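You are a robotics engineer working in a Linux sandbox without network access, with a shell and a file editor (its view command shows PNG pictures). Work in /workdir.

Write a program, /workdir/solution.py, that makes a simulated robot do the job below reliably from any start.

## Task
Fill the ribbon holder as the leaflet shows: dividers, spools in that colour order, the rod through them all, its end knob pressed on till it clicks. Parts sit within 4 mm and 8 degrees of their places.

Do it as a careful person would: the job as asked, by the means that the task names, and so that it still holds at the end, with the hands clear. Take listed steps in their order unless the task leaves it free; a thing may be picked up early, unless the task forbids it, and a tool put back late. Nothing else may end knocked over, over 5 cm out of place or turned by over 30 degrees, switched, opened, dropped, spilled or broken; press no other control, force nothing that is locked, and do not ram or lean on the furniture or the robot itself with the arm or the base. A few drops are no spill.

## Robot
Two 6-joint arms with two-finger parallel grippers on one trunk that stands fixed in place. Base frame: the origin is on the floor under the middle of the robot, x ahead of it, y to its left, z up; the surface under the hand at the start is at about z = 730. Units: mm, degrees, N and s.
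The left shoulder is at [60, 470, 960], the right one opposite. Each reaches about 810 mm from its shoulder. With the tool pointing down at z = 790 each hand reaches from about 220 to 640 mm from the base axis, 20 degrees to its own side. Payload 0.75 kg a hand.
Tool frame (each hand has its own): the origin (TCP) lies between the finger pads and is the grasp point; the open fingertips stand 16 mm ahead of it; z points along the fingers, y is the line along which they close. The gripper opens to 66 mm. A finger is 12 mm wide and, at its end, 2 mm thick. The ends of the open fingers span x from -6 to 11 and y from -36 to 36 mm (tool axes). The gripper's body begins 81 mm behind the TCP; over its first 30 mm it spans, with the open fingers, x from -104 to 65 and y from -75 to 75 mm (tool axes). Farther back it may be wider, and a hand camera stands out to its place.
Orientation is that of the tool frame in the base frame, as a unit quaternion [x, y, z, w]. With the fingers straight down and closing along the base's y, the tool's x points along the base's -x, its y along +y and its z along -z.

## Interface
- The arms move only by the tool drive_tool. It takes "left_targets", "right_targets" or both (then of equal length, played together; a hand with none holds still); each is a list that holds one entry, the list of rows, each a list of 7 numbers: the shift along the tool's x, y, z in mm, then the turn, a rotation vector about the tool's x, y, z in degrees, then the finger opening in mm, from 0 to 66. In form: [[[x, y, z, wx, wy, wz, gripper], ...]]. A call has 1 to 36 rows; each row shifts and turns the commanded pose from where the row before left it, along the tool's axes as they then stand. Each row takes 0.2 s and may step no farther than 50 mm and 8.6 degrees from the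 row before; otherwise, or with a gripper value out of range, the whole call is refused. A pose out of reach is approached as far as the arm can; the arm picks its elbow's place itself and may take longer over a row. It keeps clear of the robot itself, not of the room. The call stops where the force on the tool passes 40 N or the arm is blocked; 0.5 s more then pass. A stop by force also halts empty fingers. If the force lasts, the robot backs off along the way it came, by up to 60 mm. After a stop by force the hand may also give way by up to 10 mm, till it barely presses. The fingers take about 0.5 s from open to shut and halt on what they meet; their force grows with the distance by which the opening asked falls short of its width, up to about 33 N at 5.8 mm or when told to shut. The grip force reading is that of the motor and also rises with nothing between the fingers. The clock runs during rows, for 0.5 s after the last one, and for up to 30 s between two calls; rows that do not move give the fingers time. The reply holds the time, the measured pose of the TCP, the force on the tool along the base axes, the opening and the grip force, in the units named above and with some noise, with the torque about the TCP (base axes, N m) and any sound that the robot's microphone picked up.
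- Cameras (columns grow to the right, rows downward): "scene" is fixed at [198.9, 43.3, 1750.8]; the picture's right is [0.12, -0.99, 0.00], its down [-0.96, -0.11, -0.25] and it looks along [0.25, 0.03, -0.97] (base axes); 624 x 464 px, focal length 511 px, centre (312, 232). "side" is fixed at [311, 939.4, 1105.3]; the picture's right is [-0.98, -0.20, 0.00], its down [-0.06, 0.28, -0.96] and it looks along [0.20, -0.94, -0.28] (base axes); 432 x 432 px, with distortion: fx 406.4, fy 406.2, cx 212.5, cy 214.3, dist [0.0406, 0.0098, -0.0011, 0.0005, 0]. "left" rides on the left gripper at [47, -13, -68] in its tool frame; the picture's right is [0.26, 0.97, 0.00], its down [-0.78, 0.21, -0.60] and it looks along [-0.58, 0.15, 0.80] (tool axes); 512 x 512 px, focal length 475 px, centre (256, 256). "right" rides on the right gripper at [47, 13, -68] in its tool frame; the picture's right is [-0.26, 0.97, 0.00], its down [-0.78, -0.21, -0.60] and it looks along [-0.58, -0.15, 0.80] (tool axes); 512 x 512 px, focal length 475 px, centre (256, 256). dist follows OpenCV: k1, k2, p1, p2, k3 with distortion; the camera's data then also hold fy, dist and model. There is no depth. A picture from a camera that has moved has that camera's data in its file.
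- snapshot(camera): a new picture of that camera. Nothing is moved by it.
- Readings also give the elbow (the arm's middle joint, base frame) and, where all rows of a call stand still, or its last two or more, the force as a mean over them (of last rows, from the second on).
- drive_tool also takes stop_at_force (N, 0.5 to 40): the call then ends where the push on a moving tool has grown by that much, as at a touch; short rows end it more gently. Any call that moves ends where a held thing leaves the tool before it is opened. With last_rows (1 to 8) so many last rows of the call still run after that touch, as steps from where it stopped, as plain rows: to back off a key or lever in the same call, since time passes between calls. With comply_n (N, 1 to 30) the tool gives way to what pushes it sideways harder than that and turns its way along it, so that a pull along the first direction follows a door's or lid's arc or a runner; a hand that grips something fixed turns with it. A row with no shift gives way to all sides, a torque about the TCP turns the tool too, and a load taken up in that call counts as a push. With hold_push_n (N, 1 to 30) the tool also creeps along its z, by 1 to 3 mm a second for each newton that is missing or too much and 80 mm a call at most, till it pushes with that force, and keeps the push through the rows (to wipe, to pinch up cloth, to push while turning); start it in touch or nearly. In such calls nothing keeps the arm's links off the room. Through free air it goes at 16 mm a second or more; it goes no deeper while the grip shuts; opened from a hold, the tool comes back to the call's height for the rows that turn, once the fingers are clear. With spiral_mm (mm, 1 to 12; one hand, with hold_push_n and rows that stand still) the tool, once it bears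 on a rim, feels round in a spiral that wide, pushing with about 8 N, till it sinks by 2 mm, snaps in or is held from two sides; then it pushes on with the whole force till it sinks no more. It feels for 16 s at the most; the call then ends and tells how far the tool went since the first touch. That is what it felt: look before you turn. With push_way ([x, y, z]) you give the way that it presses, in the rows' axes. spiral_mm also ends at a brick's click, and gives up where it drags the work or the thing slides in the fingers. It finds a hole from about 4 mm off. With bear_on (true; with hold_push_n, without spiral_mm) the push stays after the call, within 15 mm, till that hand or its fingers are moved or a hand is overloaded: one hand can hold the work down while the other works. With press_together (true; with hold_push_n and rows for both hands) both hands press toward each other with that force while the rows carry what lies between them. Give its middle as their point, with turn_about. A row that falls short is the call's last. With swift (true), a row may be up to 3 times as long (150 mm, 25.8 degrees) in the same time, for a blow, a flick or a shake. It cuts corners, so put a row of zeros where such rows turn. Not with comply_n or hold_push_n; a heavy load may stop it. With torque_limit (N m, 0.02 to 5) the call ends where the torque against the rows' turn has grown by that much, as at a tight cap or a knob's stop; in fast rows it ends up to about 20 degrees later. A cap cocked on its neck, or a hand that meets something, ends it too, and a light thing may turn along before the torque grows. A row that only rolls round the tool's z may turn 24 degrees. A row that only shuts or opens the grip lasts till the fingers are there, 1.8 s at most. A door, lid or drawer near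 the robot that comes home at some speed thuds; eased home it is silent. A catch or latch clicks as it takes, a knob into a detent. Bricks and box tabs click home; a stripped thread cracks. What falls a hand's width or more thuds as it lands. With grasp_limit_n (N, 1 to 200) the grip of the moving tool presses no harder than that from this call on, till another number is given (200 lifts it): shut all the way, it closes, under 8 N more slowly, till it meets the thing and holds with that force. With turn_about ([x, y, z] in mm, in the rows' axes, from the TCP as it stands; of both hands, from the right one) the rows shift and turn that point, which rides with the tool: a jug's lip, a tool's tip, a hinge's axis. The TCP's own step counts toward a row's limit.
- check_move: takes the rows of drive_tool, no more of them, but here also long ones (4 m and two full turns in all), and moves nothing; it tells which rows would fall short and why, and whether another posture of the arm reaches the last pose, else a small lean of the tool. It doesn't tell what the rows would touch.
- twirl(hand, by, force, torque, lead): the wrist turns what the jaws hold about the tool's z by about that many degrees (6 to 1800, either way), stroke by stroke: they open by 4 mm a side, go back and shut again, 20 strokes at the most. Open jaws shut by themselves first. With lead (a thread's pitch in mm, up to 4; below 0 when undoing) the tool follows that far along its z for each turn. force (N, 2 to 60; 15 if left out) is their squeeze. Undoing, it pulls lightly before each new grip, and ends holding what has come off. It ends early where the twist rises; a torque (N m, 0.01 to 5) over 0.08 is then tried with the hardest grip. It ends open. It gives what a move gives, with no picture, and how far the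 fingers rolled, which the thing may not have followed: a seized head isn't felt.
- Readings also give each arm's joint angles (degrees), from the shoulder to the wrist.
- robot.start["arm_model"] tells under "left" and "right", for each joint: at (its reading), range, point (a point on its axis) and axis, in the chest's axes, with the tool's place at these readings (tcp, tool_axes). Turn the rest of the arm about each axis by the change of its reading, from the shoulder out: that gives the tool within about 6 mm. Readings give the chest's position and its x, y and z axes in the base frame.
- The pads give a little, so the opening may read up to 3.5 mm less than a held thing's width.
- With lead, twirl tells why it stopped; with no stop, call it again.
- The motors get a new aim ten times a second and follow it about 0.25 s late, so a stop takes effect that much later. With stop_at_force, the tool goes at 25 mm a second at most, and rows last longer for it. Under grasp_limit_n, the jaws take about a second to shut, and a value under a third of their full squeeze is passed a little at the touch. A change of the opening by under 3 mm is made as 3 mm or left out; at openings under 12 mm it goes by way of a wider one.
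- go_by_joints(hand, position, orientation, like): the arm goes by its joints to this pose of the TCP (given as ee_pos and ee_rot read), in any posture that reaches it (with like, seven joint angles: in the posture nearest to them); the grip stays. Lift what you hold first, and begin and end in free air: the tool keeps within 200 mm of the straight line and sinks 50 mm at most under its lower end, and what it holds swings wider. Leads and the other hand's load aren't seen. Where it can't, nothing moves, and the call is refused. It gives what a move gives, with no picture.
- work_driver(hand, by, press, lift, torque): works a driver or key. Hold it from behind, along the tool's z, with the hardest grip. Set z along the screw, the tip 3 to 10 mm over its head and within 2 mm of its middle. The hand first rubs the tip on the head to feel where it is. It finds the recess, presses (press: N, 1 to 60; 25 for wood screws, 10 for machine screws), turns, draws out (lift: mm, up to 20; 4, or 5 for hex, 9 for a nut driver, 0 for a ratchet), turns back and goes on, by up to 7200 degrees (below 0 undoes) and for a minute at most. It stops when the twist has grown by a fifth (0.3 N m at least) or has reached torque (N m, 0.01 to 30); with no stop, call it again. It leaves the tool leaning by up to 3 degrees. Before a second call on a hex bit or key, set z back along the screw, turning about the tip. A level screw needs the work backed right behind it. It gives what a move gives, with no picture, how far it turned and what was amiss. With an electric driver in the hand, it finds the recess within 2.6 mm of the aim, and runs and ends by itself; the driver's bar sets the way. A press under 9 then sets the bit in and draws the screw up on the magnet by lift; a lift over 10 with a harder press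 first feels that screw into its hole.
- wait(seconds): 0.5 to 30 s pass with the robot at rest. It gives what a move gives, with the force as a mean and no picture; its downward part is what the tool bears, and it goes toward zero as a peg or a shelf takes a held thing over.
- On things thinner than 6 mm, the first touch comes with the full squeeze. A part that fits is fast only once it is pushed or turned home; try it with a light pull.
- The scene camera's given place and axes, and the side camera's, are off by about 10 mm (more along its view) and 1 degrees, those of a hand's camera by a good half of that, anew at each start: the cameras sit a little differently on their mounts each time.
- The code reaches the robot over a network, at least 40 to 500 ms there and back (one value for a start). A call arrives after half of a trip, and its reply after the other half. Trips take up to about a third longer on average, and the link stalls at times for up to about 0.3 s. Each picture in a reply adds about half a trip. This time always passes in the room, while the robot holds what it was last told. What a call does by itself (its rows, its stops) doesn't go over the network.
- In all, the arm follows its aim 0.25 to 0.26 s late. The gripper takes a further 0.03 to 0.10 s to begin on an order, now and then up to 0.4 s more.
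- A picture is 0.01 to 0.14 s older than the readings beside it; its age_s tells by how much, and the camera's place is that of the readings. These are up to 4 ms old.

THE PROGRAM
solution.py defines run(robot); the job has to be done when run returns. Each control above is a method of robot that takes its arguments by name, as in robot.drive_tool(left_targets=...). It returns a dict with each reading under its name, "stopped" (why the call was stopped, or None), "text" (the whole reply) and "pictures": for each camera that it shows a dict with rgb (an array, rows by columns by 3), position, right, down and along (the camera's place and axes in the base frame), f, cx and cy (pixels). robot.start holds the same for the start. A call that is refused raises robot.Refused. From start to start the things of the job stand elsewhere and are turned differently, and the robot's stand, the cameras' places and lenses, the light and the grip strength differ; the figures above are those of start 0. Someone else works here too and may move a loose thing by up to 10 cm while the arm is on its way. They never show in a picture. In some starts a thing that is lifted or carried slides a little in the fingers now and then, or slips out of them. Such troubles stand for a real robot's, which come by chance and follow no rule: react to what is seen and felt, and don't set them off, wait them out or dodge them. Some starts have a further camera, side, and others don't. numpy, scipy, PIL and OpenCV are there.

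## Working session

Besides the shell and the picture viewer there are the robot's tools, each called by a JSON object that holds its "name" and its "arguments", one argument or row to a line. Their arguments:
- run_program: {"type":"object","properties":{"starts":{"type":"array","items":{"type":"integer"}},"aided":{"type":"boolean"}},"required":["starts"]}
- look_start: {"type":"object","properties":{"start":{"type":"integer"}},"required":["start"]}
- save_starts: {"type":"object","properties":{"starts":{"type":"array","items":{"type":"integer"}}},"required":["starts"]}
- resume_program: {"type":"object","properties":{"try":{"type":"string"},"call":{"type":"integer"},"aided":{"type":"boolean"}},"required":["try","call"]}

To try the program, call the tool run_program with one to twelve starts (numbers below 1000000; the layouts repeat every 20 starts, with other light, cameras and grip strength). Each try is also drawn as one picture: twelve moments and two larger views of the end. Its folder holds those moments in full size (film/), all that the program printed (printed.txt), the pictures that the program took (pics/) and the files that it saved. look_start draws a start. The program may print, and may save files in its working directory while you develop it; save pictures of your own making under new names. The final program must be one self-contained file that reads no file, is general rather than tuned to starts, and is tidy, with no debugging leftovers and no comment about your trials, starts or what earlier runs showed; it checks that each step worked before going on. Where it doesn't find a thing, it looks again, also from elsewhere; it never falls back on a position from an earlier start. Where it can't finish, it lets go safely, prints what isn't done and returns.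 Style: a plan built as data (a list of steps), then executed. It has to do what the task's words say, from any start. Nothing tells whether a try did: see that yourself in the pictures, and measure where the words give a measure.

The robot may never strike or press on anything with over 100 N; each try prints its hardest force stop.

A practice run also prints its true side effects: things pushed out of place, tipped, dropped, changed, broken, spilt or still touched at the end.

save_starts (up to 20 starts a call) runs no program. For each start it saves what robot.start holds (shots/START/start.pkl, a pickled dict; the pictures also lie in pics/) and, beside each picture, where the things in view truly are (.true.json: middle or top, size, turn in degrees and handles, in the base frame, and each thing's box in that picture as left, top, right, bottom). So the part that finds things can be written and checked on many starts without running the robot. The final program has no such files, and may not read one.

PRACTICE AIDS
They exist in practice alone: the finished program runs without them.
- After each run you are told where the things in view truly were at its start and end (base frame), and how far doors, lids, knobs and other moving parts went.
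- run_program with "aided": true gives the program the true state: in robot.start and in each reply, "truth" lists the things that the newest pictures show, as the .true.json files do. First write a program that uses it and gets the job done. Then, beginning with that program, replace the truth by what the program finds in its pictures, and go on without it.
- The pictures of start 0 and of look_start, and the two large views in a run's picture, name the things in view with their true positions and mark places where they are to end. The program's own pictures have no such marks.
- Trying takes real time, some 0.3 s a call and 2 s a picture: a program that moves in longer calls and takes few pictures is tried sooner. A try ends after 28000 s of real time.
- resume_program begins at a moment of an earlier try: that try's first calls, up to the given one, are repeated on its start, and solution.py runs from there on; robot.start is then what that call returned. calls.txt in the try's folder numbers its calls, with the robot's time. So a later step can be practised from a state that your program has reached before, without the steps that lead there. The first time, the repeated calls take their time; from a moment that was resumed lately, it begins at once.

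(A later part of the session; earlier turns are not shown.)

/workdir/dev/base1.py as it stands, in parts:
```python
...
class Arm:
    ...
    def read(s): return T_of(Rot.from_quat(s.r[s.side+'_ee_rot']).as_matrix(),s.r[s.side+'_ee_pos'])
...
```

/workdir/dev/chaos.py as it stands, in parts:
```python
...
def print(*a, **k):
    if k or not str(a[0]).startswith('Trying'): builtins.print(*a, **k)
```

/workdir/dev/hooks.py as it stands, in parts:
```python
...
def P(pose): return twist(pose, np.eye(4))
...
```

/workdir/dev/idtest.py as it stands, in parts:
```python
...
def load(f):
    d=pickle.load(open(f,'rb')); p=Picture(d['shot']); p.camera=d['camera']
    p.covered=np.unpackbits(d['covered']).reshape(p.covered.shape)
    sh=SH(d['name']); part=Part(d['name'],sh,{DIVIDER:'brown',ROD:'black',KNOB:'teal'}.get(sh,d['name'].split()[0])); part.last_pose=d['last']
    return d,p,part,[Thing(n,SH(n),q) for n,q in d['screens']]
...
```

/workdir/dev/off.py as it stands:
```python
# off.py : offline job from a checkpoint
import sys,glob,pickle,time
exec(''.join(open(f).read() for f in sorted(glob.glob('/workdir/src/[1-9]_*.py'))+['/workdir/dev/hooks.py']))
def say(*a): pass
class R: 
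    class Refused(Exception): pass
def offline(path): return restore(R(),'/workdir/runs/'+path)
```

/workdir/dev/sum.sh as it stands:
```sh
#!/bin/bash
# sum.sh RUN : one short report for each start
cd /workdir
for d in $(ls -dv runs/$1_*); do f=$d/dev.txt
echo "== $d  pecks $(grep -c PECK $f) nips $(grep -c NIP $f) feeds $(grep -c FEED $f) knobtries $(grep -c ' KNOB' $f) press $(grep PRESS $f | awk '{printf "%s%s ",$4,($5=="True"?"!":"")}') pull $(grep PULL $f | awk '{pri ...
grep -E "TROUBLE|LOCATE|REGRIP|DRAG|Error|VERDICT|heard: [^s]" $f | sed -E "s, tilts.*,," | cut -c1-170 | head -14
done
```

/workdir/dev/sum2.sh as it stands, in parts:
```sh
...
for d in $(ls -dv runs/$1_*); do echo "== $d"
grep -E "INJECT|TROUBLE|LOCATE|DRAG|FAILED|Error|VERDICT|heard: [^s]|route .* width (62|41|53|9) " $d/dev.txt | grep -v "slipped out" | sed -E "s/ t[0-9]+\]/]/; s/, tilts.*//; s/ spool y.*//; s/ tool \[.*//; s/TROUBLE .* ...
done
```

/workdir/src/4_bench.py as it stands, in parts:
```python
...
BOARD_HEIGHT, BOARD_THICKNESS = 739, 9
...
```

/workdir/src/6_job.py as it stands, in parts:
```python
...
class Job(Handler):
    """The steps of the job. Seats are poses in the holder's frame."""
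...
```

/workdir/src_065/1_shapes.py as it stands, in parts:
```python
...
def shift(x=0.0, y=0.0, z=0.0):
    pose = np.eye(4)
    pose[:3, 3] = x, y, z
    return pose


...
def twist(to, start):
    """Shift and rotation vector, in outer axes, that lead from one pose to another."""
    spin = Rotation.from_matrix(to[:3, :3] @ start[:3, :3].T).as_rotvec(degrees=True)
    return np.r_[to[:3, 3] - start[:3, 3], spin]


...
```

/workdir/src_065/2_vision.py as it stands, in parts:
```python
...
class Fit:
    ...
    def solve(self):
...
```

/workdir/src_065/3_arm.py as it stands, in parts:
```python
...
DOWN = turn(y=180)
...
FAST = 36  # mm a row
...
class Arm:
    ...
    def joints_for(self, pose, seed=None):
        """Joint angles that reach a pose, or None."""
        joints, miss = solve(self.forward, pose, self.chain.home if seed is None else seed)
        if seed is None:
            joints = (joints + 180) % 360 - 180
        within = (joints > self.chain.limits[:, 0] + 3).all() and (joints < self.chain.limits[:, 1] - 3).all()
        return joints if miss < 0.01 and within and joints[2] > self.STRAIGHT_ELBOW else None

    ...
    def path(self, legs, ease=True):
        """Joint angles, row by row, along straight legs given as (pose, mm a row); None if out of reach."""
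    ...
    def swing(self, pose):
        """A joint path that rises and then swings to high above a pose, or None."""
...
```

{"name": "run_program", "arguments": {
  "starts": [10404,23916,37210,48852,51003,66405,70786,84427,99128,123449,256711,731234],
  "aided": true
}}

```text
start 10404: the program ran to its end; ended at 1039 s after 602 calls; force stops 0; side effects: none; picture: runs/068_start10404/film.png
truly, at the start (base frame, mm): ribbon spool middle [430.0, -25.0, 765.0], turned 0.0 degrees; ribbon spool middle [430.0, -181.0, 765.0], turned 0.0 degrees; ribbon spool middle [430.0, -129.0, 765.0], turned 0.0 degrees; ribbon spool middle [430.0, 27.0, 765.0], turned 0.0 degrees; ribbon spool middle [430.0, -77.0, 765.0], turned 0.0 degrees; divider middle [580.0, -68.0, 759.0], turned -90.0 degrees; divider middle [580.0, -108.0, 759.0], turned -90.0 degrees; divider middle [580.0, -148.0, 759.0], turned -90.0 degrees; divider middle [580.0, -188.0, 759.0], turned -90.0 degrees; spool rod middle [410.0, 324.0, 757.0], turned -179.0 degrees; end knob middle [432.0, 172.0, 748.0], turned -152.0 degrees; ribbon work board middle [500.0, 122.0, 744.0], turned -90.0 degrees; ribbon holder middle [540.0, 122.0, 767.0], turned -90.0 degrees
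truly, at the end (base frame, mm): ribbon spool middle [540.0, 178.0, 775.0], turned -178.0 degrees; ribbon spool middle [540.0, 152.0, 775.0], turned 1.0 degrees; ribbon spool middle [540.0, 125.0, 775.0], turned 2.0 degrees; ribbon spool middle [542.0, 97.0, 775.0], turned -179.0 degrees; ribbon spool middle [540.0, 68.0, 775.0], turned -180.0 degrees; divider middle [538.0, 165.0, 769.0], turned -88.0 degrees; divider middle [538.0, 137.0, 769.0], turned -88.0 degrees; divider middle [540.0, 109.0, 769.0], turned -88.0 degrees; divider middle [540.0, 81.0, 769.0], turned -88.0 degrees; spool rod middle [539.0, 128.0, 774.0], turned -162.0 degrees; end knob middle [541.0, 38.0, 774.0], turned 2.0 degrees; leaf pane middle [496.0, 608.0, 739.0], turned 0.0 degrees; leaf pane middle [493.0, 692.0, 739.0], turned -94.0 degrees; leaf pane middle [601.0, 597.0, 739.0], turned 144.0 degrees; leaf pane middle [594.0, 675.0, 739.0], turned 38.0 degrees
Trying to press the knob on till it clicks: the knob is not where it was expected.
The ribbon holder is filled.

start 23916: the program ran to its end; ended at 1019 s after 701 calls; force stops 0; side effects: none; picture: runs/068_start23916/film.png
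truly, at the start (base frame, mm): ribbon spool middle [430.0, -25.0, 765.0], turned 0.0 degrees; ribbon spool middle [430.0, -181.0, 765.0], turned 0.0 degrees; ribbon spool middle [430.0, -129.0, 765.0], turned 0.0 degrees; ribbon spool middle [430.0, 27.0, 765.0], turned 0.0 degrees; ribbon spool middle [430.0, -77.0, 765.0], turned 0.0 degrees; divider middle [580.0, -68.0, 759.0], turned -90.0 degrees; divider middle [580.0, -108.0, 759.0], turned -90.0 degrees; divider middle [580.0, -148.0, 759.0], turned -90.0 degrees; divider middle [580.0, -188.0, 759.0], turned -90.0 degrees; spool rod middle [410.0, 324.0, 757.0], turned -179.0 degrees; end knob middle [454.0, 92.0, 748.0], turned -78.0 degrees; ribbon work board middle [500.0, 122.0, 744.0], turned -90.0 degrees; ribbon holder middle [540.0, 122.0, 767.0], turned -90.0 degrees
truly, at the end (base frame, mm): ribbon spool middle [541.0, 176.0, 775.0], turned 179.0 degrees; ribbon spool middle [543.0, 146.0, 775.0], turned 0.0 degrees; ribbon spool middle [539.0, 120.0, 775.0], turned 0.0 degrees; ribbon spool middle [541.0, 90.0, 775.0], turned -2.0 degrees; ribbon spool middle [543.0, 62.0, 775.0], turned 178.0 degrees; divider middle [541.0, 161.0, 769.0], turned -90.0 degrees; divider middle [541.0, 133.0, 769.0], turned -90.0 degrees; divider middle [541.0, 105.0, 769.0], turned -91.0 degrees; divider middle [541.0, 77.0, 769.0], turned -90.0 degrees; spool rod middle [541.0, 123.0, 774.0], turned -164.0 degrees; end knob middle [540.0, 33.0, 774.0], turned 180.0 degrees; leaf pane middle [496.0, 608.0, 739.0], turned 0.0 degrees; leaf pane middle [494.0, 692.0, 739.0], turned -94.0 degrees; leaf pane middle [602.0, 596.0, 739.0], turned 144.0 degrees
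The ribbon holder is filled.

start 37210: the program ran to its end; ended at 682 s after 441 calls; force stops 0; side effects: none; picture: runs/068_start37210/film.png
truly, at the start (base frame, mm): ribbon spool middle [330.0, -175.0, 765.0], turned 0.0 degrees; ribbon spool middle [330.0, -331.0, 765.0], turned 0.0 degrees; ribbon spool middle [330.0, -279.0, 765.0], turned 0.0 degrees; ribbon spool middle [330.0, -123.0, 765.0], turned 0.0 degrees; ribbon spool middle [330.0, -227.0, 765.0], turned 0.0 degrees; divider middle [480.0, -218.0, 759.0], turned -90.0 degrees; divider middle [480.0, -258.0, 759.0], turned -90.0 degrees; divider middle [480.0, -298.0, 759.0], turned -90.0 degrees; divider middle [480.0, -338.0, 759.0], turned -90.0 degrees; spool rod middle [310.0, 174.0, 757.0], turned -179.0 degrees; end knob middle [348.0, -66.0, 748.0], turned 163.0 degrees; ribbon holder middle [440.0, -28.0, 767.0], turned -90.0 degrees; ribbon work board middle [400.0, -28.0, 744.0], turned -90.0 degrees; ribbon holder leaflet middle [717.0, 8.0, 863.0], turned -86.0 degrees
truly, at the end (base frame, mm): ribbon spool middle [446.0, 23.0, 775.0], turned 0.0 degrees; ribbon spool middle [446.0, -5.0, 775.0], turned 0.0 degrees; ribbon spool middle [443.0, -33.0, 775.0], turned 0.0 degrees; ribbon spool middle [443.0, -61.0, 775.0], turned -2.0 degrees; ribbon spool middle [441.0, -90.0, 775.0], turned -3.0 degrees; divider middle [445.0, 8.0, 769.0], turned -91.0 degrees; divider middle [445.0, -20.0, 769.0], turned -91.0 degrees; divider middle [445.0, -48.0, 769.0], turned -91.0 degrees; divider middle [444.0, -76.0, 769.0], turned -91.0 degrees; spool rod middle [444.0, -31.0, 774.0], turned -165.0 degrees; end knob middle [442.0, -120.0, 774.0],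 turned 179.0 degrees
Trying to find the board and the parts: the left hand does not reach that far.
Trying to find the board and the parts: the left hand does not reach that far.
The ribbon holder is filled.

start 48852: the program ran to its end; ended at 1084 s after 713 calls; force stops 0; side effects: none; picture: runs/068_start48852/film.png
truly, at the start (base frame, mm): ribbon spool middle [380.0, 25.0, 765.0], turned 0.0 degrees; ribbon spool middle [380.0, -131.0, 765.0], turned 0.0 degrees; ribbon spool middle [380.0, -79.0, 765.0], turned 0.0 degrees; ribbon spool middle [380.0, 77.0, 765.0], turned 0.0 degrees; ribbon spool middle [380.0, -27.0, 765.0], turned 0.0 degrees; divider middle [530.0, -18.0, 759.0], turned -90.0 degrees; divider middle [530.0, -58.0, 759.0], turned -90.0 degrees; divider middle [530.0, -98.0, 759.0], turned -90.0 degrees; divider middle [530.0, -138.0, 759.0], turned -90.0 degrees; spool rod middle [360.0, 374.0, 757.0], turned -179.0 degrees; end knob middle [402.0, 276.0, 748.0], turned -127.0 degrees; ribbon work board middle [450.0, 172.0, 744.0], turned -90.0 degrees; ribbon holder middle [490.0, 172.0, 767.0], turned -90.0 degrees
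truly, at the end (base frame, mm): ribbon spool middle [492.0, 225.0, 775.0], turned 179.0 degrees; ribbon spool middle [492.0, 198.0, 775.0], turned -1.0 degrees; ribbon spool middle [487.0, 170.0, 775.0], turned -180.0 degrees; ribbon spool middle [489.0, 141.0, 775.0], turned -1.0 degrees; ribbon spool middle [487.0, 113.0, 775.0], turned 179.0 degrees; divider middle [489.0, 212.0, 769.0], turned 89.0 degrees; divider middle [489.0, 184.0, 769.0], turned 89.0 degrees; divider middle [489.0, 156.0, 769.0], turned 89.0 degrees; divider middle [489.0, 128.0, 769.0], turned 90.0 degrees; spool rod middle [488.0, 174.0, 774.0], turned -169.0 degrees; end knob middle [487.0, 85.0, 774.0], turned -1.0 degrees; leaf pane middle [446.0, 658.0, 739.0], turned 0.0 degrees; leaf pane middle [444.0, 742.0, 739.0], turned -94.0 degrees; leaf pane middle [552.0, 646.0, 739.0], turned 144.0 degrees; leaf pane middle [545.0, 724.0, 739.0], turned 38.0 degrees
The ribbon holder is filled.

start 51003: the program ran to its end; ended at 755 s after 493 calls; force stops 0; side effects: none; picture: runs/068_start51003/film.png
truly, at the start (base frame, mm): ribbon spool middle [330.0, -125.0, 765.0], turned 0.0 degrees; ribbon spool middle [330.0, -281.0, 765.0], turned 0.0 degrees; ribbon spool middle [330.0, -229.0, 765.0], turned 0.0 degrees; ribbon spool middle [330.0, -73.0, 765.0], turned 0.0 degrees; ribbon spool middle [330.0, -177.0, 765.0], turned 0.0 degrees; divider middle [480.0, -168.0, 759.0], turned -90.0 degrees; divider middle [480.0, -208.0, 759.0], turned -90.0 degrees; divider middle [480.0, -248.0, 759.0], turned -90.0 degrees; divider middle [480.0, -288.0, 759.0], turned -90.0 degrees; spool rod middle [310.0, 224.0, 757.0], turned -179.0 degrees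; end knob middle [354.0, -19.0, 748.0], turned -73.0 degrees; ribbon holder middle [440.0, 22.0, 767.0], turned -90.0 degrees; ribbon work board middle [400.0, 22.0, 744.0], turned -90.0 degrees; ribbon holder leaflet middle [738.0, 3.0, 863.0], turned -103.0 degrees
truly, at the end (base frame, mm): ribbon spool middle [443.0, 78.0, 775.0], turned -2.0 degrees; ribbon spool middle [443.0, 48.0, 775.0], turned -1.0 degrees; ribbon spool middle [441.0, 21.0, 775.0], turned 0.0 degrees; ribbon spool middle [438.0, -6.0, 775.0], turned -1.0 degrees; ribbon spool middle [437.0, -36.0, 775.0], turned -1.0 degrees; divider middle [441.0, 63.0, 769.0], turned -91.0 degrees; divider middle [441.0, 35.0, 769.0], turned -91.0 degrees; divider middle [441.0, 7.0, 769.0], turned -91.0 degrees; divider middle [440.0, -22.0, 769.0], turned -91.0 degrees; spool rod middle [440.0, 24.0, 774.0], turned -165.0 degrees; end knob middle [438.0, -65.0, 774.0], turned 179.0 degrees; leaf pane middle [396.0, 508.0, 739.0], turned 0.0 degrees; leaf pane middle [394.0, 592.0, 739.0], turned -94.0 degrees; leaf pane middle [502.0, 496.0, 739.0], turned 144.0 degrees; leaf pane middle [495.0, 574.0, 739.0], turned 38.0 degrees; leaf pane middle [621.0, 512.0, 740.0], turned 86.0 degrees
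The ribbon holder is filled.

start 66405: the program ran to its end; ended at 1353 s after 852 calls; force stops 0; side effects: none; picture: runs/068_start66405/film.png
truly, at the start (base frame, mm): ribbon spool middle [330.0, -25.0, 765.0], turned 0.0 degrees; ribbon spool middle [330.0, -181.0, 765.0], turned 0.0 degrees; ribbon spool middle [330.0, -129.0, 765.0], turned 0.0 degrees; ribbon spool middle [330.0, 27.0, 765.0], turned 0.0 degrees; ribbon spool middle [330.0, -77.0, 765.0], turned 0.0 degrees; divider middle [480.0, -68.0, 759.0], turned -90.0 degrees; divider middle [480.0, -108.0, 759.0], turned -90.0 degrees; divider middle [480.0, -148.0, 759.0], turned -90.0 degrees; divider middle [480.0, -188.0, 759.0], turned -90.0 degrees; spool rod middle [310.0, 324.0, 757.0], turned -179.0 degrees; end knob middle [384.0, 14.0, 749.0], turned 179.0 degrees; ribbon holder middle [440.0, 122.0, 767.0], turned -90.0 degrees; ribbon work board middle [400.0, 122.0, 744.0], turned -90.0 degrees; ribbon holder leaflet middle [705.0, 7.0, 863.0], turned -93.0 degrees
truly, at the end (base frame, mm): ribbon spool middle [439.0, 184.0, 775.0], turned -180.0 degrees; ribbon spool middle [439.0, 158.0, 775.0], turned 1.0 degrees; ribbon spool middle [441.0, 130.0, 775.0], turned 1.0 degrees; ribbon spool middle [444.0, 99.0, 775.0], turned 0.0 degrees; ribbon spool middle [439.0, 71.0, 775.0], turned -180.0 degrees; divider middle [441.0, 171.0, 769.0], turned -89.0 degrees; divider middle [442.0, 143.0, 769.0], turned -89.0 degrees; divider middle [442.0, 114.0, 769.0], turned 91.0 degrees; divider middle [442.0, 86.0, 769.0], turned 91.0 degrees; spool rod middle [441.0, 133.0, 774.0], turned -163.0 degrees; end knob middle [442.0, 43.0, 774.0], turned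 1.0 degrees; leaf pane middle [396.0, 608.0, 739.0], turned 0.0 degrees; leaf pane middle [394.0, 692.0, 739.0], turned -94.0 degrees; leaf pane middle [502.0, 596.0, 739.0], turned 144.0 degrees; leaf pane middle [495.0, 674.0, 739.0], turned 38.0 degrees
The ribbon holder is filled.

start 70786: the program ran to its end; ended at 898 s after 580 calls; force stops 0; side effects: none; picture: runs/068_start70786/film.png
truly, at the start (base frame, mm): ribbon spool middle [380.0, -75.0, 765.0], turned 0.0 degrees; ribbon spool middle [380.0, -231.0, 765.0], turned 0.0 degrees; ribbon spool middle [380.0, -179.0, 765.0], turned 0.0 degrees; ribbon spool middle [380.0, -23.0, 765.0], turned 0.0 degrees; ribbon spool middle [380.0, -127.0, 765.0], turned 0.0 degrees; divider middle [530.0, -118.0, 759.0], turned -90.0 degrees; divider middle [530.0, -158.0, 759.0], turned -90.0 degrees; divider middle [530.0, -198.0, 759.0], turned -90.0 degrees; divider middle [530.0, -238.0, 759.0], turned -90.0 degrees; spool rod middle [360.0, 274.0, 757.0], turned -179.0 degrees; end knob middle [350.0, 47.0, 748.0], turned 52.0 degrees; ribbon holder middle [490.0, 72.0, 767.0], turned -90.0 degrees; ribbon work board middle [450.0, 72.0, 744.0], turned -90.0 degrees
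truly, at the end (base frame, mm): ribbon spool middle [492.0, 124.0, 775.0], turned 178.0 degrees; ribbon spool middle [493.0, 96.0, 775.0], turned -1.0 degrees; ribbon spool middle [493.0, 70.0, 775.0], turned -1.0 degrees; ribbon spool middle [490.0, 41.0, 775.0], turned -1.0 degrees; ribbon spool middle [495.0, 13.0, 775.0], turned -1.0 degrees; divider middle [493.0, 112.0, 769.0], turned -91.0 degrees; divider middle [493.0, 84.0, 769.0], turned -90.0 degrees; divider middle [493.0, 55.0, 769.0], turned -91.0 degrees; divider middle [492.0, 27.0, 769.0], turned -91.0 degrees; spool rod middle [493.0, 74.0, 774.0], turned -165.0 degrees; end knob middle [491.0, -16.0, 774.0], turned 179.0 degrees; leaf pane middle [446.0, 558.0, 739.0], turned 0.0 degrees; leaf pane middle [444.0, 642.0, 739.0], turned -94.0 degrees; leaf pane middle [552.0, 546.0, 739.0], turned 144.0 degrees; leaf pane middle [545.0, 624.0, 739.0], turned 38.0 degrees
The ribbon holder is filled.

start 84427: the program ran to its end; ended at 910 s after 610 calls; force stops 0; side effects: none; picture: runs/068_start84427/film.png
truly, at the start (base frame, mm): ribbon spool middle [380.0, -25.0, 765.0], turned 0.0 degrees; ribbon spool middle [380.0, -181.0, 765.0], turned 0.0 degrees; ribbon spool middle [380.0, -129.0, 765.0], turned 0.0 degrees; ribbon spool middle [380.0, 27.0, 765.0], turned 0.0 degrees; ribbon spool middle [380.0, -77.0, 765.0], turned 0.0 degrees; divider middle [530.0, -68.0, 759.0], turned -90.0 degrees; divider middle [530.0, -108.0, 759.0], turned -90.0 degrees; divider middle [530.0, -148.0, 759.0], turned -90.0 degrees; divider middle [530.0, -188.0, 759.0], turned -90.0 degrees; spool rod middle [360.0, 324.0, 757.0], turned -179.0 degrees; end knob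 middle [374.0, 146.0, 748.0], turned 87.0 degrees; ribbon work board middle [450.0, 122.0, 744.0], turned -90.0 degrees; ribbon holder middle [490.0, 122.0, 767.0], turned -90.0 degrees
truly, at the end (base frame, mm): ribbon spool middle [492.0, 177.0, 775.0], turned -180.0 degrees; ribbon spool middle [492.0, 149.0, 775.0], turned 0.0 degrees; ribbon spool middle [489.0, 120.0, 775.0], turned 0.0 degrees; ribbon spool middle [491.0, 91.0, 775.0], turned 179.0 degrees; ribbon spool middle [491.0, 64.0, 775.0], turned -179.0 degrees; divider middle [491.0, 162.0, 769.0], turned -90.0 degrees; divider middle [491.0, 134.0, 769.0], turned -90.0 degrees; divider middle [491.0, 106.0, 769.0], turned -90.0 degrees; divider middle [490.0, 78.0, 769.0], turned -90.0 degrees; spool rod middle [489.0, 124.0, 774.0], turned -164.0 degrees; end knob middle [490.0, 34.0, 774.0], turned 0.0 degrees; leaf pane middle [446.0, 608.0, 739.0], turned 0.0 degrees; leaf pane middle [443.0, 692.0, 739.0], turned -94.0 degrees; leaf pane middle [551.0, 597.0, 739.0], turned 144.0 degrees; leaf pane middle [544.0, 674.0, 739.0], turned 38.0 degrees
The ribbon holder is filled.

start 99128: the program ran to its end; ended at 1432 s after 777 calls; force stops 0; side effects: none; picture: runs/068_start99128/film.png
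truly, at the start (base frame, mm): ribbon spool middle [330.0, -25.0, 765.0], turned 0.0 degrees; ribbon spool middle [330.0, -181.0, 765.0], turned 0.0 degrees; ribbon spool middle [330.0, -129.0, 765.0], turned 0.0 degrees; ribbon spool middle [330.0, 27.0, 765.0], turned 0.0 degrees; ribbon spool middle [330.0, -77.0, 765.0], turned 0.0 degrees; divider middle [480.0, -68.0, 759.0], turned -90.0 degrees; divider middle [480.0, -108.0, 759.0], turned -90.0 degrees; divider middle [480.0, -148.0, 759.0], turned -90.0 degrees; divider middle [480.0, -188.0, 759.0], turned -90.0 degrees; spool rod middle [310.0, 324.0, 757.0], turned -179.0 degrees; end knob middle [364.0, 163.0, 748.0], turned 170.0 degrees; ribbon holder middle [440.0, 122.0, 767.0], turned -90.0 degrees; ribbon work board middle [400.0, 122.0, 744.0], turned -90.0 degrees; ribbon holder leaflet middle [728.0, 123.0, 863.0], turned -98.0 degrees
truly, at the end (base frame, mm): ribbon spool middle [438.0, 179.0, 775.0], turned 179.0 degrees; ribbon spool middle [435.0, 152.0, 775.0], turned 0.0 degrees; ribbon spool middle [436.0, 123.0, 775.0], turned 0.0 degrees; ribbon spool middle [437.0, 95.0, 775.0], turned 179.0 degrees; ribbon spool middle [437.0, 68.0, 775.0], turned -180.0 degrees; divider middle [437.0, 166.0, 769.0], turned -91.0 degrees; divider middle [437.0, 138.0, 769.0], turned 89.0 degrees; divider middle [436.0, 110.0, 769.0], turned 89.0 degrees; divider middle [436.0, 82.0, 769.0], turned 89.0 degrees; spool rod middle [436.0, 128.0, 774.0], turned -165.0 degrees; end knob middle [435.0, 38.0, 774.0], turned -1.0 degrees; leaf pane middle [396.0, 608.0, 739.0], turned 0.0 degrees; leaf pane middle [502.0, 596.0, 739.0], turned 144.0 degrees; leaf pane middle [495.0, 674.0, 739.0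], turned 38.0 degrees; leaf pane middle [621.0, 612.0, 740.0], turned 86.0 degrees
The ribbon holder is filled.

start 123449: the program ran to its end; ended at 1500 s after 1051 calls; force stops 0; side effects: none; picture: runs/068_start123449/film.png
truly, at the start (base frame, mm): ribbon spool middle [330.0, 25.0, 765.0], turned 0.0 degrees; ribbon spool middle [330.0, -131.0, 765.0], turned 0.0 degrees; ribbon spool middle [330.0, -79.0, 765.0], turned 0.0 degrees; ribbon spool middle [330.0, 77.0, 765.0], turned 0.0 degrees; ribbon spool middle [330.0, -27.0, 765.0], turned 0.0 degrees; divider middle [480.0, -18.0, 759.0], turned -90.0 degrees; divider middle [480.0, -58.0, 759.0], turned -90.0 degrees; divider middle [480.0, -98.0, 759.0], turned -90.0 degrees; divider middle [480.0, -138.0, 759.0], turned -90.0 degrees; spool rod middle [310.0, 374.0, 757.0], turned -179.0 degrees; end knob middle [333.0, 235.0, 748.0], turned 75.0 degrees; ribbon holder middle [440.0, 172.0, 767.0], turned -90.0 degrees; ribbon work board middle [400.0, 172.0, 744.0], turned -90.0 degrees
truly, at the end (base frame, mm): ribbon spool middle [445.0, 230.0, 775.0], turned 180.0 degrees; ribbon spool middle [441.0, 203.0, 775.0], turned -1.0 degrees; ribbon spool middle [444.0, 174.0, 775.0], turned 179.0 degrees; ribbon spool middle [445.0, 148.0, 775.0], turned -1.0 degrees; ribbon spool middle [442.0, 120.0, 775.0], turned 179.0 degrees; divider middle [443.0, 216.0, 769.0], turned -90.0 degrees; divider middle [443.0, 188.0, 769.0], turned -90.0 degrees; divider middle [442.0, 160.0, 769.0], turned -90.0 degrees; divider middle [442.0, 132.0, 769.0], turned 90.0 degrees; spool rod middle [443.0, 177.0, 774.0], turned 180.0 degrees; end knob middle [443.0, 88.0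, 774.0], turned 0.0 degrees; leaf pane middle [396.0, 658.0, 739.0], turned 0.0 degrees; leaf pane middle [393.0, 742.0, 739.0], turned -94.0 degrees; leaf pane middle [501.0, 647.0, 739.0], turned 144.0 degrees; leaf pane middle [494.0, 724.0, 739.0], turned 38.0 degrees; ribbon holder middle [443.0, 174.0, 767.0], turned -90.0 degrees
Trying to push the rod through from the left: the rod does not go through.
The ribbon holder is filled.

start 256711: the program ran to its end; ended at 845 s after 532 calls; force stops 0; side effects: none; picture: runs/068_start256711/film.png
truly, at the start (base frame, mm): ribbon spool middle [380.0, -75.0, 765.0], turned 0.0 degrees; ribbon spool middle [380.0, -231.0, 765.0], turned 0.0 degrees; ribbon spool middle [380.0, -179.0, 765.0], turned 0.0 degrees; ribbon spool middle [380.0, -23.0, 765.0], turned 0.0 degrees; ribbon spool middle [380.0, -127.0, 765.0], turned 0.0 degrees; divider middle [530.0, -118.0, 759.0], turned -90.0 degrees; divider middle [530.0, -158.0, 759.0], turned -90.0 degrees; divider middle [530.0, -198.0, 759.0], turned -90.0 degrees; divider middle [530.0, -238.0, 759.0], turned -90.0 degrees; spool rod middle [360.0, 274.0, 757.0], turned -179.0 degrees; end knob middle [416.0, 110.0, 749.0], turned 37.0 degrees; ribbon work board middle [450.0, 72.0, 744.0], turned -90.0 degrees; ribbon holder middle [490.0, 72.0, 767.0], turned -90.0 degrees
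truly, at the end (base frame, mm): ribbon spool middle [493.0, 126.0, 775.0], turned -180.0 degrees; ribbon spool middle [491.0, 99.0, 775.0], turned -1.0 degrees; ribbon spool middle [493.0, 70.0, 775.0], turned 0.0 degrees; ribbon spool middle [491.0, 42.0, 775.0], turned -2.0 degrees; ribbon spool middle [494.0, 14.0, 775.0], turned -1.0 degrees; divider middle [493.0, 112.0, 769.0], turned -90.0 degrees; divider middle [493.0, 84.0, 769.0], turned -91.0 degrees; divider middle [493.0, 56.0, 769.0], turned -91.0 degrees; divider middle [493.0, 28.0, 769.0], turned -91.0 degrees; spool rod middle [492.0, 75.0, 774.0], turned -165.0 degrees; end knob middle [492.0, -15.0, 774.0], turned 180.0 degrees; leaf pane middle [446.0, 558.0, 739.0], turned 0.0 degrees; leaf pane middle [444.0, 642.0, 739.0], turned -94.0 degrees; leaf pane middle [552.0, 546.0, 739.0], turned 144.0 degrees; leaf pane middle [545.0, 624.0, 739.0], turned 38.0 degrees
The ribbon holder is filled.

start 731234: the program ran to its end; ended at 691 s after 454 calls; force stops 0; side effects: none; picture: runs/068_start731234/film.png
truly, at the start (base frame, mm): ribbon spool middle [330.0, -125.0, 765.0], turned 0.0 degrees; ribbon spool middle [330.0, -281.0, 765.0], turned 0.0 degrees; ribbon spool middle [330.0, -229.0, 765.0], turned 0.0 degrees; ribbon spool middle [330.0, -73.0, 765.0], turned 0.0 degrees; ribbon spool middle [330.0, -177.0, 765.0], turned 0.0 degrees; divider middle [480.0, -168.0, 759.0], turned -90.0 degrees; divider middle [480.0, -208.0, 759.0], turned -90.0 degrees; divider middle [480.0, -248.0, 759.0], turned -90.0 degrees; divider middle [480.0, -288.0, 759.0], turned -90.0 degrees; spool rod middle [310.0, 224.0, 757.0], turned -179.0 degrees; end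 knob middle [320.0, 21.0, 748.0], turned 38.0 degrees; ribbon holder middle [440.0, 22.0, 767.0], turned -90.0 degrees; ribbon work board middle [400.0, 22.0, 744.0], turned -90.0 degrees; ribbon holder leaflet middle [741.0, 42.0, 863.0], turned -97.0 degrees
truly, at the end (base frame, mm): ribbon spool middle [440.0, 75.0, 775.0], turned 0.0 degrees; ribbon spool middle [443.0, 49.0, 775.0], turned -1.0 degrees; ribbon spool middle [444.0, 19.0, 775.0], turned -1.0 degrees; ribbon spool middle [440.0, -9.0, 775.0], turned -2.0 degrees; ribbon spool middle [439.0, -35.0, 775.0], turned -4.0 degrees; divider middle [442.0, 62.0, 769.0], turned -90.0 degrees; divider middle [442.0, 34.0, 769.0], turned -91.0 degrees; divider middle [442.0, 7.0, 769.0], turned -90.0 degrees; divider middle [442.0, -22.0, 769.0], turned -90.0 degrees; spool rod middle [442.0, 24.0, 774.0], turned -165.0 degrees; end knob middle [441.0, -66.0, 774.0], turned 180.0 degrees; leaf pane middle [396.0, 508.0, 739.0], turned 0.0 degrees; leaf pane middle [394.0, 592.0, 739.0], turned -94.0 degrees; leaf pane middle [502.0, 496.0, 739.0], turned 144.0 degrees; leaf pane middle [495.0, 574.0, 739.0], turned 38.0 degrees; leaf frame middle [510.0, 758.0, 736.0], turned -90.0 degrees
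The ribbon holder is filled.
```

```bash
cd /workdir && dev/sum.sh 068 | sed -E 's/ spool y.*//; s/  holder.*//' | cut -c1-150
```

```text
== runs/068_start10404  pecks 4 nips 1 feeds 23 knobtries 1 press 15 18 21 24 27 30!  pull 0.1
[c505 t850] TROUBLE press the knob on till it clicks the knob is not where it was expected
[c510 t863] LOCATE knob [-162.9   53.9   15. ] [-163.8   54.8   -0.     0.     0.   120. ] 54 0.87 0.0
[c602 t1038] VERDICT div 0.9 spool 3.1
== runs/068_start23916  pecks 5 nips 5 feeds 19 knobtries 2 press 15 18 21 24!  pull -0.3
[c701 t1019] VERDICT div 0.7 spool 2.9
== runs/068_start37210  pecks 4 nips 2 feeds 19 knobtries 1 press 15!  pull -0.1
[c8 t6] TROUBLE find the board and the parts the left hand does not reach that far
[c16 t13] TROUBLE find the board and the parts the left hand does not reach that far
[c441 t682] VERDICT div 0.9 spool 2.5
== runs/068_start48852  pecks 4 nips 6 feeds 21 knobtries 2 press 15 18 21 24!  pull -0.2
[c713 t1084] VERDICT div 0.7 spool 2.7
== runs/068_start51003  pecks 5 nips 2 feeds 19 knobtries 1 press 15 18 21 24!  pull -0.3
[c493 t754] VERDICT div 0.9 spool 2.7
== runs/068_start66405  pecks 4 nips 13 feeds 19 knobtries 1 press 15!  pull -0.0
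[c852 t1352] VERDICT div 0.8 spool 3.7
== runs/068_start70786  pecks 11 nips 2 feeds 19 knobtries 1 press 15 18 21!  pull -0.1
[c580 t897] VERDICT div 1.0 spool 3.6
== runs/068_start84427  pecks 4 nips 3 feeds 26 knobtries 1 press 15 18 21!  pull 0.2
[c610 t910] VERDICT div 1.3 spool 2.2
== runs/068_start99128  pecks 5 nips 8 feeds 21 knobtries 1 press 15 18 21 24 27!  pull -0.0
[c90 t171] REGRIP divider 2 3.2
[c100 t184] REGRIP divider 2 2.3
[c777 t1431] VERDICT div 0.6 spool 1.9
== runs/068_start123449  pecks 6 nips 16 feeds 90 knobtries 1 press 15!  pull -0.0
[c712 t1009] TROUBLE push the rod through from the left the rod does not go through
[c1051 t1500] VERDICT div 0.7 spool 3.2
== runs/068_start256711  pecks 4 nips 1 feeds 19 knobtries 1 press 15!  pull 0.1
[c532 t844] VERDICT div 0.5 spool 2.3
== runs/068_start731234  pecks 7 nips 0 feeds 21 knobtries 1 press 15!  pull -0.2
[c454 t691] VERDICT div 0.9 spool 2.9
```

```bash
cd /workdir && head -30 runs/068_start37210/dev.txt | cut -c1-200; head -24 runs/068_start37210/calls.txt | tr '\n' ';'; ls runs/068_start37210 | head -30 | tr '\n' ' '
```

```text
[c4 t3] calibrate left 66 134 0.99 [-0.9 -0.3 -1.  -0.4 -1.3 -0.5  0. ]
[c8 t6] calibrate right 66 132 1.00 [ 2.2 -0.7 -0.4  0.7  0.9 -0.7 -0.1]
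[c8 t6] TROUBLE find the board and the parts the left hand does not reach that far
[c12 t10] calibrate left 66 134 0.99 [-0.9 -0.3 -1.  -0.4 -1.3 -0.5  0. ]
[c16 t13] calibrate right 66 132 1.00 [ 2.2 -0.7 -0.4  0.7  0.9 -0.7 -0.1]
[c16 t13] TROUBLE find the board and the parts the left hand does not reach that far
[c20 t17] calibrate left 66 134 1.00 [-0.9 -0.3 -1.  -0.4 -1.3 -0.5  0. ]
[c24 t21] calibrate right 66 132 0.99 [ 2.2 -0.7 -0.4  0.7  0.9 -0.7 -0.1]
[c31 t36]   look l n700 sup0.93 dtool [-14.1  -7.4   0.2  -1.9   0.5  -0.2] board:249/0.98 holder:355/0.89 d1:39/0.94 rod:13/0.92 knob:34/0.97 
[c35 t45]   look r n1268 sup0.83 dtool [-13.   -6.4   0.9   0.8   0.9  -5.4] board:621/0.93 d1:45/0.76 d2:54/0.68 d3:46/0.81 d4:54/0.82 red:39/0.76 orange:175/0.88 yellow:105/0.70 green:20/0.82 purple
[c35 t45] CHECKPOINT get_ready
[c35 t45] route divider 1 right width 4 open 32 ease 64 tool [  20.4 -189.9   35.5    0.   -25.     0.1] grip [-19.8   0.   35.5   0.  -25.    0. ] spot None
[c38 t51]   look r n497 sup0.85 dtool [-0.4  1.6 -2.4  0.3  0.   0.3] board:282/0.84 d1:100/0.87 d2:102/0.84 d3:13/1.00 
[c40 t54]   look r n353 sup0.84 dtool [ 0.1  0.4 -0.6  0.  -0.3 -0.1] board:216/0.82 d1:126/0.88 d2:11/0.90 
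[c40 t54]   miss [ 0.7  0.4  0.7 -0.1 -0.4 -0.1]
[c42 t56]   gap 3.0 24.2 [-0.1 -0.1 -0.1  0.1  0.   0.3]
[c43 t58]   lifted 19.3
[c46 t64]   look r n494 sup0.88 dtool [3.8 0.1 0.4 0.1 0.  0. ] board:71/1.00 holder:423/0.86 HELD 61/0.80 [ 0.5 -0.1 -0.1  0.   0.3  0.1]
[c46 t64]   over [ 1.1  1.8 10.5  0.2  0.3 -0.1] hold [ 0.5 -0.1 -0.1  0.   0.3  0.1]
[c47 t66]   PECK (0, 0) [-1.2 -1.3 -5.2 -0.3  0.2 -0.1] [-2.  -4.9  2.5]
[c48 t67]   lower -1.0 [-0.5 -0.1 -1.2  0.  -0.  -0. ] [ 6.7 11.2 -3.7]
[c49 t68]   lower 2.0 [ 0.1 -1.4  2.5 -0.2 -0.1  0. ] [-4.6 -7.5  2.6]
[c50 t70]   lower -1.0 [-0.2 -0.4  0.4 -0.2  0.1  0. ] [-5.1 -9.   2.9]
[c51 t71]   lower -1.0 [ 0.3  0.5 -0.1  0.1 -0.  -0. ] [3.7 4.4 4.7]
[c59 t82]   look r n707 sup0.94 dtool [-0.3 -1.7  1.8  0.1  0.  -0.1] board:197/0.98 holder:510/0.92 d1:73/0.83 
[c59 t82] SEATED divider 1 [-0.2  0.2 -0.  -0.2 -0.6 -0.3] holder [-0.3 -1.3  0.8  0.   0.  -0.1]
[c59 t82] CHECKPOINT slot_divider0
[c59 t82] route divider 2 right width 4 open 32 ease 70 tool [  23.1 -230.3   36.5    0.   -15.     0.4] grip [-17.1   0.   36.5   0.  -15.    0. ] spot None
[c62 t88]   look r n629 sup0.85 dtool [ 0.1  1.3 -1.4  0.   0.2  0.1] board:400/0.89 d2:110/0.80 d3:107/0.75 d4:12/1.00 
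[c64 t90]   look r n526 sup0.89 dtool [ 0.6  0.1 -0.1  0.1 -0.2  0.1] board:377/0.90 d2:131/0.88 d3:18/0.84 
1 0.9 s go_by_joints;2 1.8 s drive_tool;3 2.7 s drive_tool;4 2.9 s snapshot;5 4.4 s go_by_joints;6 5.3 s drive_tool;7 6.2 s drive_tool;8 6.4 s snapshot;9 8.1 s go_by_joints;10 9.0 s drive_tool;11 9.9 s drive_tool;12 10.1 s snapshot;13 11.6 s go_by_joints;14 12.5 s drive_tool;15 13.4 s drive_tool;16 13.6 s snapshot;17 15.4 s go_by_joints;18 16.3 s drive_tool;19 17.2 s drive_tool;20 17.4 s snapshot;21 18.9 s go_by_joints;22 19.8 s drive_tool;23 20.7 s drive_tool;24 20.9 s snapshot;calls.txt cp_both.pkl cp_centre_spools.pkl cp_centre_spools2.pkl cp_fit_knob.pkl cp_get_ready.pkl cp_lay_spoolgreen.pkl cp_lay_spoolorange.pkl cp_lay_spoolpurple.pkl cp_lay_spoolred.pkl cp_lay_spoolyellow.pkl cp_slot_divider0.pkl cp_slot_divider1.pkl cp_slot_divider2.pkl cp_slot_divider3.pkl cp_stand_clear.pkl cp_started.pkl cp_thread_rod.pkl dev.txt film film.png joints.txt moves.txt pics printed.txt solution.py v031.jpg v035.jpg v038.jpg v040.jpg 
```

```bash
cd /workdir && grep -E "INSPECT|NIP|SEATED .*spool|CAUGHT|TROUBLE|SEATED rod" runs/068_start123449/dev.txt | sed -E 's/ +/ /g; s/holder.*//; s/\] \[ ?[0-9]+\.[0-9]? [0-9 .]*\]$/]/' | cut -c1-130 | awk '/CAUGHT/{printf "%s ", $4; next}{print}'
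```

```text
[c249 t408] SEATED red spool [ 0.6 -0.3 1.3 0. -0. -0.7] 
[c300 t484] SEATED orange spool [-2.6 -2.7 0.3 -1.3 0. -1.6] 
[c326 t520] SEATED yellow spool [-3.1 -0.5 1.4 -0.1 0. 0.2] 
[c352 t554] SEATED green spool [-3.8 0.2 0.7 0. 0. -0.6] 
[c378 t588] SEATED purple spool [ 2.1 -4.7 1.2 0. 0. -0.7] 
[c381 t592] INSPECT [ 0.7 -2.8 0.9] [-3.9 -4.8 1.2] [-3.4 -3.2 1.7] [-3.8 -2.3 1. ] [ 2. -4.8 1.3]
[c381 t592] NIP red 0.7 -2.8
[c405 t620] SEATED red spool [-0.4 1.9 0.9 -0.2 0. -0.4] 
[c405 t620] NIP orange -3.9 -4.8
[c429 t647] SEATED orange spool [-0.1 -1.9 1.6 -0.7 0. -0.2] 
[c429 t647] NIP yellow -3.4 -3.2
[c453 t675] SEATED yellow spool [ 0.2 -1.6 1.9 -0.2 0. 0.2] 
[c453 t675] NIP green -3.8 -2.3
[c477 t702] SEATED green spool [-0.4 -1.5 1.5 -0.1 0. 0.2] 
[c477 t702] NIP purple 2.0 -4.8
[c501 t730] SEATED purple spool [-1.2 -2.3 1.5 -0.1 -0. -0.3] 
[c501 t730] NIP red -0.4 1.9
[c525 t758] SEATED red spool [ 1.6 -0.1 2. -0.1 0. -0.6] 
[c525 t758] NIP orange -0.1 -1.9
[c549 t786] SEATED orange spool [-0.2 2.4 1.2 -0.5 -0. -0.9] 
[c549 t786] NIP purple -1.2 -2.3
[c573 t814] SEATED purple spool [ 0.3 -1.7 1. -0. -0. 0.1] 
[c573 t814] NIP orange -0.2 2.4
[c597 t841] SEATED orange spool [ 0.7 -3. 1.7 -1.2 0. -1. ] 
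[c597 t841] NIP purple 0.3 -1.7
[c621 t869] SEATED purple spool [ 1.4 -4.7 1.4 -0.1 -0. 0.1] 
146.3 24.7 24.8 24.7 24.6 24.4 24.5 24.7 25.0 24.7 24.5 24.8 24.8 24.6 22.9 [c712 t1009] TROUBLE push the rod through from the left the rod does not go through
20.2 20.0 19.8 20.2 20.0 17.3 19.0 20.0 [c820 t1172] SEATED rod [ 0.3 -0.6 -0.6 -0.1 -0. 0.3] 
[c904 t1330] INSPECT [0.3 2.3 1.3] [-2.1 -2.9 1.2] [-3.4 -3.3 1.5] [-1.1 -2.6 0.9] [-3.6 -2.5 0.6]
[c904 t1330] NIP red 0.3 2.3
[c928 t1357] SEATED red spool [-0.2 -1.1 0.9 0.1 0. -0.2] 
[c928 t1357] NIP orange -2.1 -2.9
[c952 t1384] SEATED orange spool [-3.8 0.1 1.2 0. 0. -0.7] 
[c952 t1384] NIP yellow -3.4 -3.3
[c976 t1411] SEATED yellow spool [ 0.6 -1.1 1.3 -1.1 -0. -0.7] 
[c976 t1411] NIP green -1.1 -2.6
[c1000 t1439] SEATED green spool [ 0.4 0.8 1.1 -1.2 -0. -1.2] 
[c1000 t1439] NIP purple -3.6 -2.5
[c1024 t1467] SEATED purple spool [-0. 2.2 0.7 -0.1 -0. -0.5] 
[c1024 t1467] NIP purple -0.0 2.2
[c1048 t1495] SEATED purple spool [-1.9 1.4 1.2 -0.1 -0. -0.2] 
```

```bash
cd /workdir && cat > tmp/t1.py <<'E'
exec(open('/workdir/dev/off.py').read())
d=pickle.load(open('/workdir/runs/068_start37210/cp_get_ready.pkl','rb'))
r=R(); r.start=d['start']
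j=Job(r); a=j.left
print(P(a.tool), a.joints, a.chain.limits.T)
rest=a.base @ shift(270,500,BOARD_HEIGHT+240)@DOWN
print('straight',a.path([(rest,FAST)],False) is not None,'twist',twist(rest,a.tool))
print('joints_for',a.joints_for(rest), solve(a.forward,rest,a.chain.home))
print('swing',a.swing(rest) is not None)
print('self', a.joints_for(a.tool,a.joints), solve(a.forward,a.tool,a.joints))
E
python3 tmp/t1.py; cat dev/v.py; grep -n -E "look" runs/068_start123449/dev.txt | awk -F'[][]' '{split($2,a," "); c=substr(a[1],2)+0; if (c>=370 && c<=430) print}' | cut -d: -f2- | sed -E 's/ +/ /g' | cut -c1-210
```

```text
[ 351.2  -19.5  955.2   -0.5 -179.4   -1.6] [ 59.3  59.6  12.1   0.  109.5  58.9] [[-175. -104.    2. -175. -105. -175.]
 [ 175.   70.  178.  175.  126.  175.]]
straight False twist [-81.2 519.5  23.8  -1.   -0.6   0.3]
joints_for [ -8.1 -25.9 130.9  -0.   75.1  -8.2] (array([ -8.1, -25.9, 130.9,  -0. ,  75.1,  -8.2]), np.float64(0.0003266335723992597))
swing False
self None (array([ 59.3,  59.6,  12.1,   0. , 109.5,  58.9]), np.float64(0.0))
import sys,glob,cv2,numpy as np,re
# v.py run cols scale [first last | list]
sys.path.insert(0,'/workdir/dev');from dbg import sheet
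fs=sorted(glob.glob('/workdir/runs/'+sys.argv[1]+'/v*.jpg'),key=lambda f:int(re.findall(r'v(\d+)',f)[-1]));n=[int(re.findall(r'v(\d+)',f)[-1]) for f in fs]
sel=[]
for a in sys.argv[4:] or ['0-9999']:
    lo,hi=(a.split('-')*2)[:2];sel+=[f for f,k in zip(fs,n) if int(lo)<=k<=int(hi)]
sheet([cv2.imread(f) for f in sel],int(sys.argv[2]),sc=float(sys.argv[3]))
[c370 t579] look l n391 sup0.96 dtool [ 0.4 -0.2 0.4 0. -0. -0.1] board:48/1.00 holder:343/0.95 d3:11/0.45 d4:54/0.90 yellow:35/0.94 green:197/1.00 HELD 171/0.86 [ 0. -0. -0.1 0.1 0.1 0. ]
[c378 t588] look l n1065 sup0.82 dtool [-0.5 1.1 1.1 0.2 -0. -0. ] board:174/0.94 holder:891/0.79 d2:33/0.69 d3:73/0.47 d4:92/0.77 orange:29/1.00 yellow:98/0.95 green:163/0.99 purple:142/0.90 
[c380 t592] look l n1261 sup0.77 dtool [-0.2 -0.8 -0. 0. -0.1 -0. ] board:191/0.93 holder:1070/0.74 d1:77/0.50 d2:36/0.54 d3:35/0.30 d4:30/0.53 red:77/0.94 orange:113/0.93 yellow:143/0.86 green:158/0.79 purple:
[c381 t592] look l n1264 sup0.77 dtool [-0. -0. -0. 0. 0. 0.] board:191/0.93 holder:1073/0.74 d1:76/0.49 d2:36/0.51 d3:35/0.23 d4:29/0.54 red:78/0.95 orange:115/0.95 yellow:143/0.88 green:159/0.82 purple:150/0.
[c384 t598] look l n673 sup0.76 dtool [ 0.7 -0.8 -1. 0.2 0.1 0. ] board:85/1.00 holder:588/0.73 d1:68/0.88 d2:12/0.49 red:146/0.96 orange:126/0.93 yellow:118/0.72 
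[c387 t600] look l n636 sup0.76 dtool [-0. 0.1 0.4 -0.1 -0. -0.1] board:71/1.00 holder:565/0.73 d1:46/0.69 red:158/1.00 orange:126/0.92 yellow:122/0.74 
[c390 t603] look l n675 sup0.79 dtool [-0.2 -0.3 0.2 0.1 -0. -0. ] board:65/1.00 holder:610/0.76 d1:85/0.81 red:187/0.98 orange:121/0.93 yellow:120/0.72 
[c394 t607] look l n390 sup0.67 dtool [-0.2 0. 0.1 -0.2 -0. -0. ] board:59/0.98 holder:331/0.61 d1:24/0.92 orange:131/0.90 yellow:94/0.58 HELD 147/0.96 [ 0.2 -0.4 -0.2 1.2 0.2 -0.3]
[c397 t610] look l n414 sup0.70 dtool [ 0.5 -0.2 0.8 0.2 0.1 0. ] board:55/0.96 holder:359/0.66 d1:50/0.94 orange:132/0.92 yellow:95/0.62 HELD 166/0.94 [-0. 0.2 0.1 -0.3 -0.1 -0.2]
[c405 t620] look l n849 sup0.85 dtool [ 0.2 2.5 1. 0.1 0.1 -0. ] board:141/0.65 holder:708/0.90 d1:71/0.77 d2:28/0.72 red:155/0.94 orange:140/0.95 yellow:80/0.84 
[c408 t624] look l n894 sup0.94 dtool [ 0.8 -1.1 -1.3 -0.1 0.1 -0.1] board:57/1.00 holder:837/0.93 d1:58/0.84 d2:80/0.86 d3:48/0.82 red:202/0.96 orange:156/0.99 yellow:120/1.00 green:112/0.98 
[c411 t628] look l n915 sup0.94 dtool [-0.2 -0.1 0.3 0.1 -0. 0. ] board:46/1.00 holder:869/0.94 d1:62/0.84 d2:82/0.78 d3:53/0.85 red:194/0.97 orange:201/0.97 yellow:119/1.00 green:110/0.98 
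[c414 t630] look l n847 sup0.80 dtool [-0. -1.2 0.7 -0. -0. -0. ] board:30/0.97 holder:817/0.80 d1:74/0.57 d2:83/0.47 d3:28/0.88 red:150/0.95 orange:172/0.95 yellow:117/1.00 green:130/0.77 
[c418 t634] look l n616 sup0.81 dtool [ 0.3 -0.2 0.3 -0.1 0. -0.2] board:21/1.00 holder:595/0.80 d1:68/0.54 d2:11/0.91 d3:29/0.90 red:154/0.99 yellow:129/0.88 green:148/0.77 HELD 145/0.95 [-0.4 0.3 -0.6 -0.6 -0
[c421 t637] look l n570 sup0.82 dtool [ 0.4 -0. -0.1 -0.1 -0.2 -0.1] board:23/0.87 holder:547/0.82 d1:57/0.53 d2:27/0.85 d3:15/0.87 red:160/0.99 yellow:130/0.96 green:103/0.76 HELD 171/0.94 [-0. 0.3 0.2 -0.5 -0
[c429 t647] look l n1166 sup0.74 dtool [-0.4 0.4 1.2 0.1 0.1 0.2] board:138/0.99 holder:1028/0.71 d1:93/0.67 d2:58/0.50 d3:20/0.34 red:136/0.93 orange:154/0.92 yellow:182/0.74 green:109/0.82 purple:16/0.94 
```

```bash
cd /workdir && python3 dev/v.py 068_start123449 2 1.25 378 381 408 414
```

```text
(no output)
```

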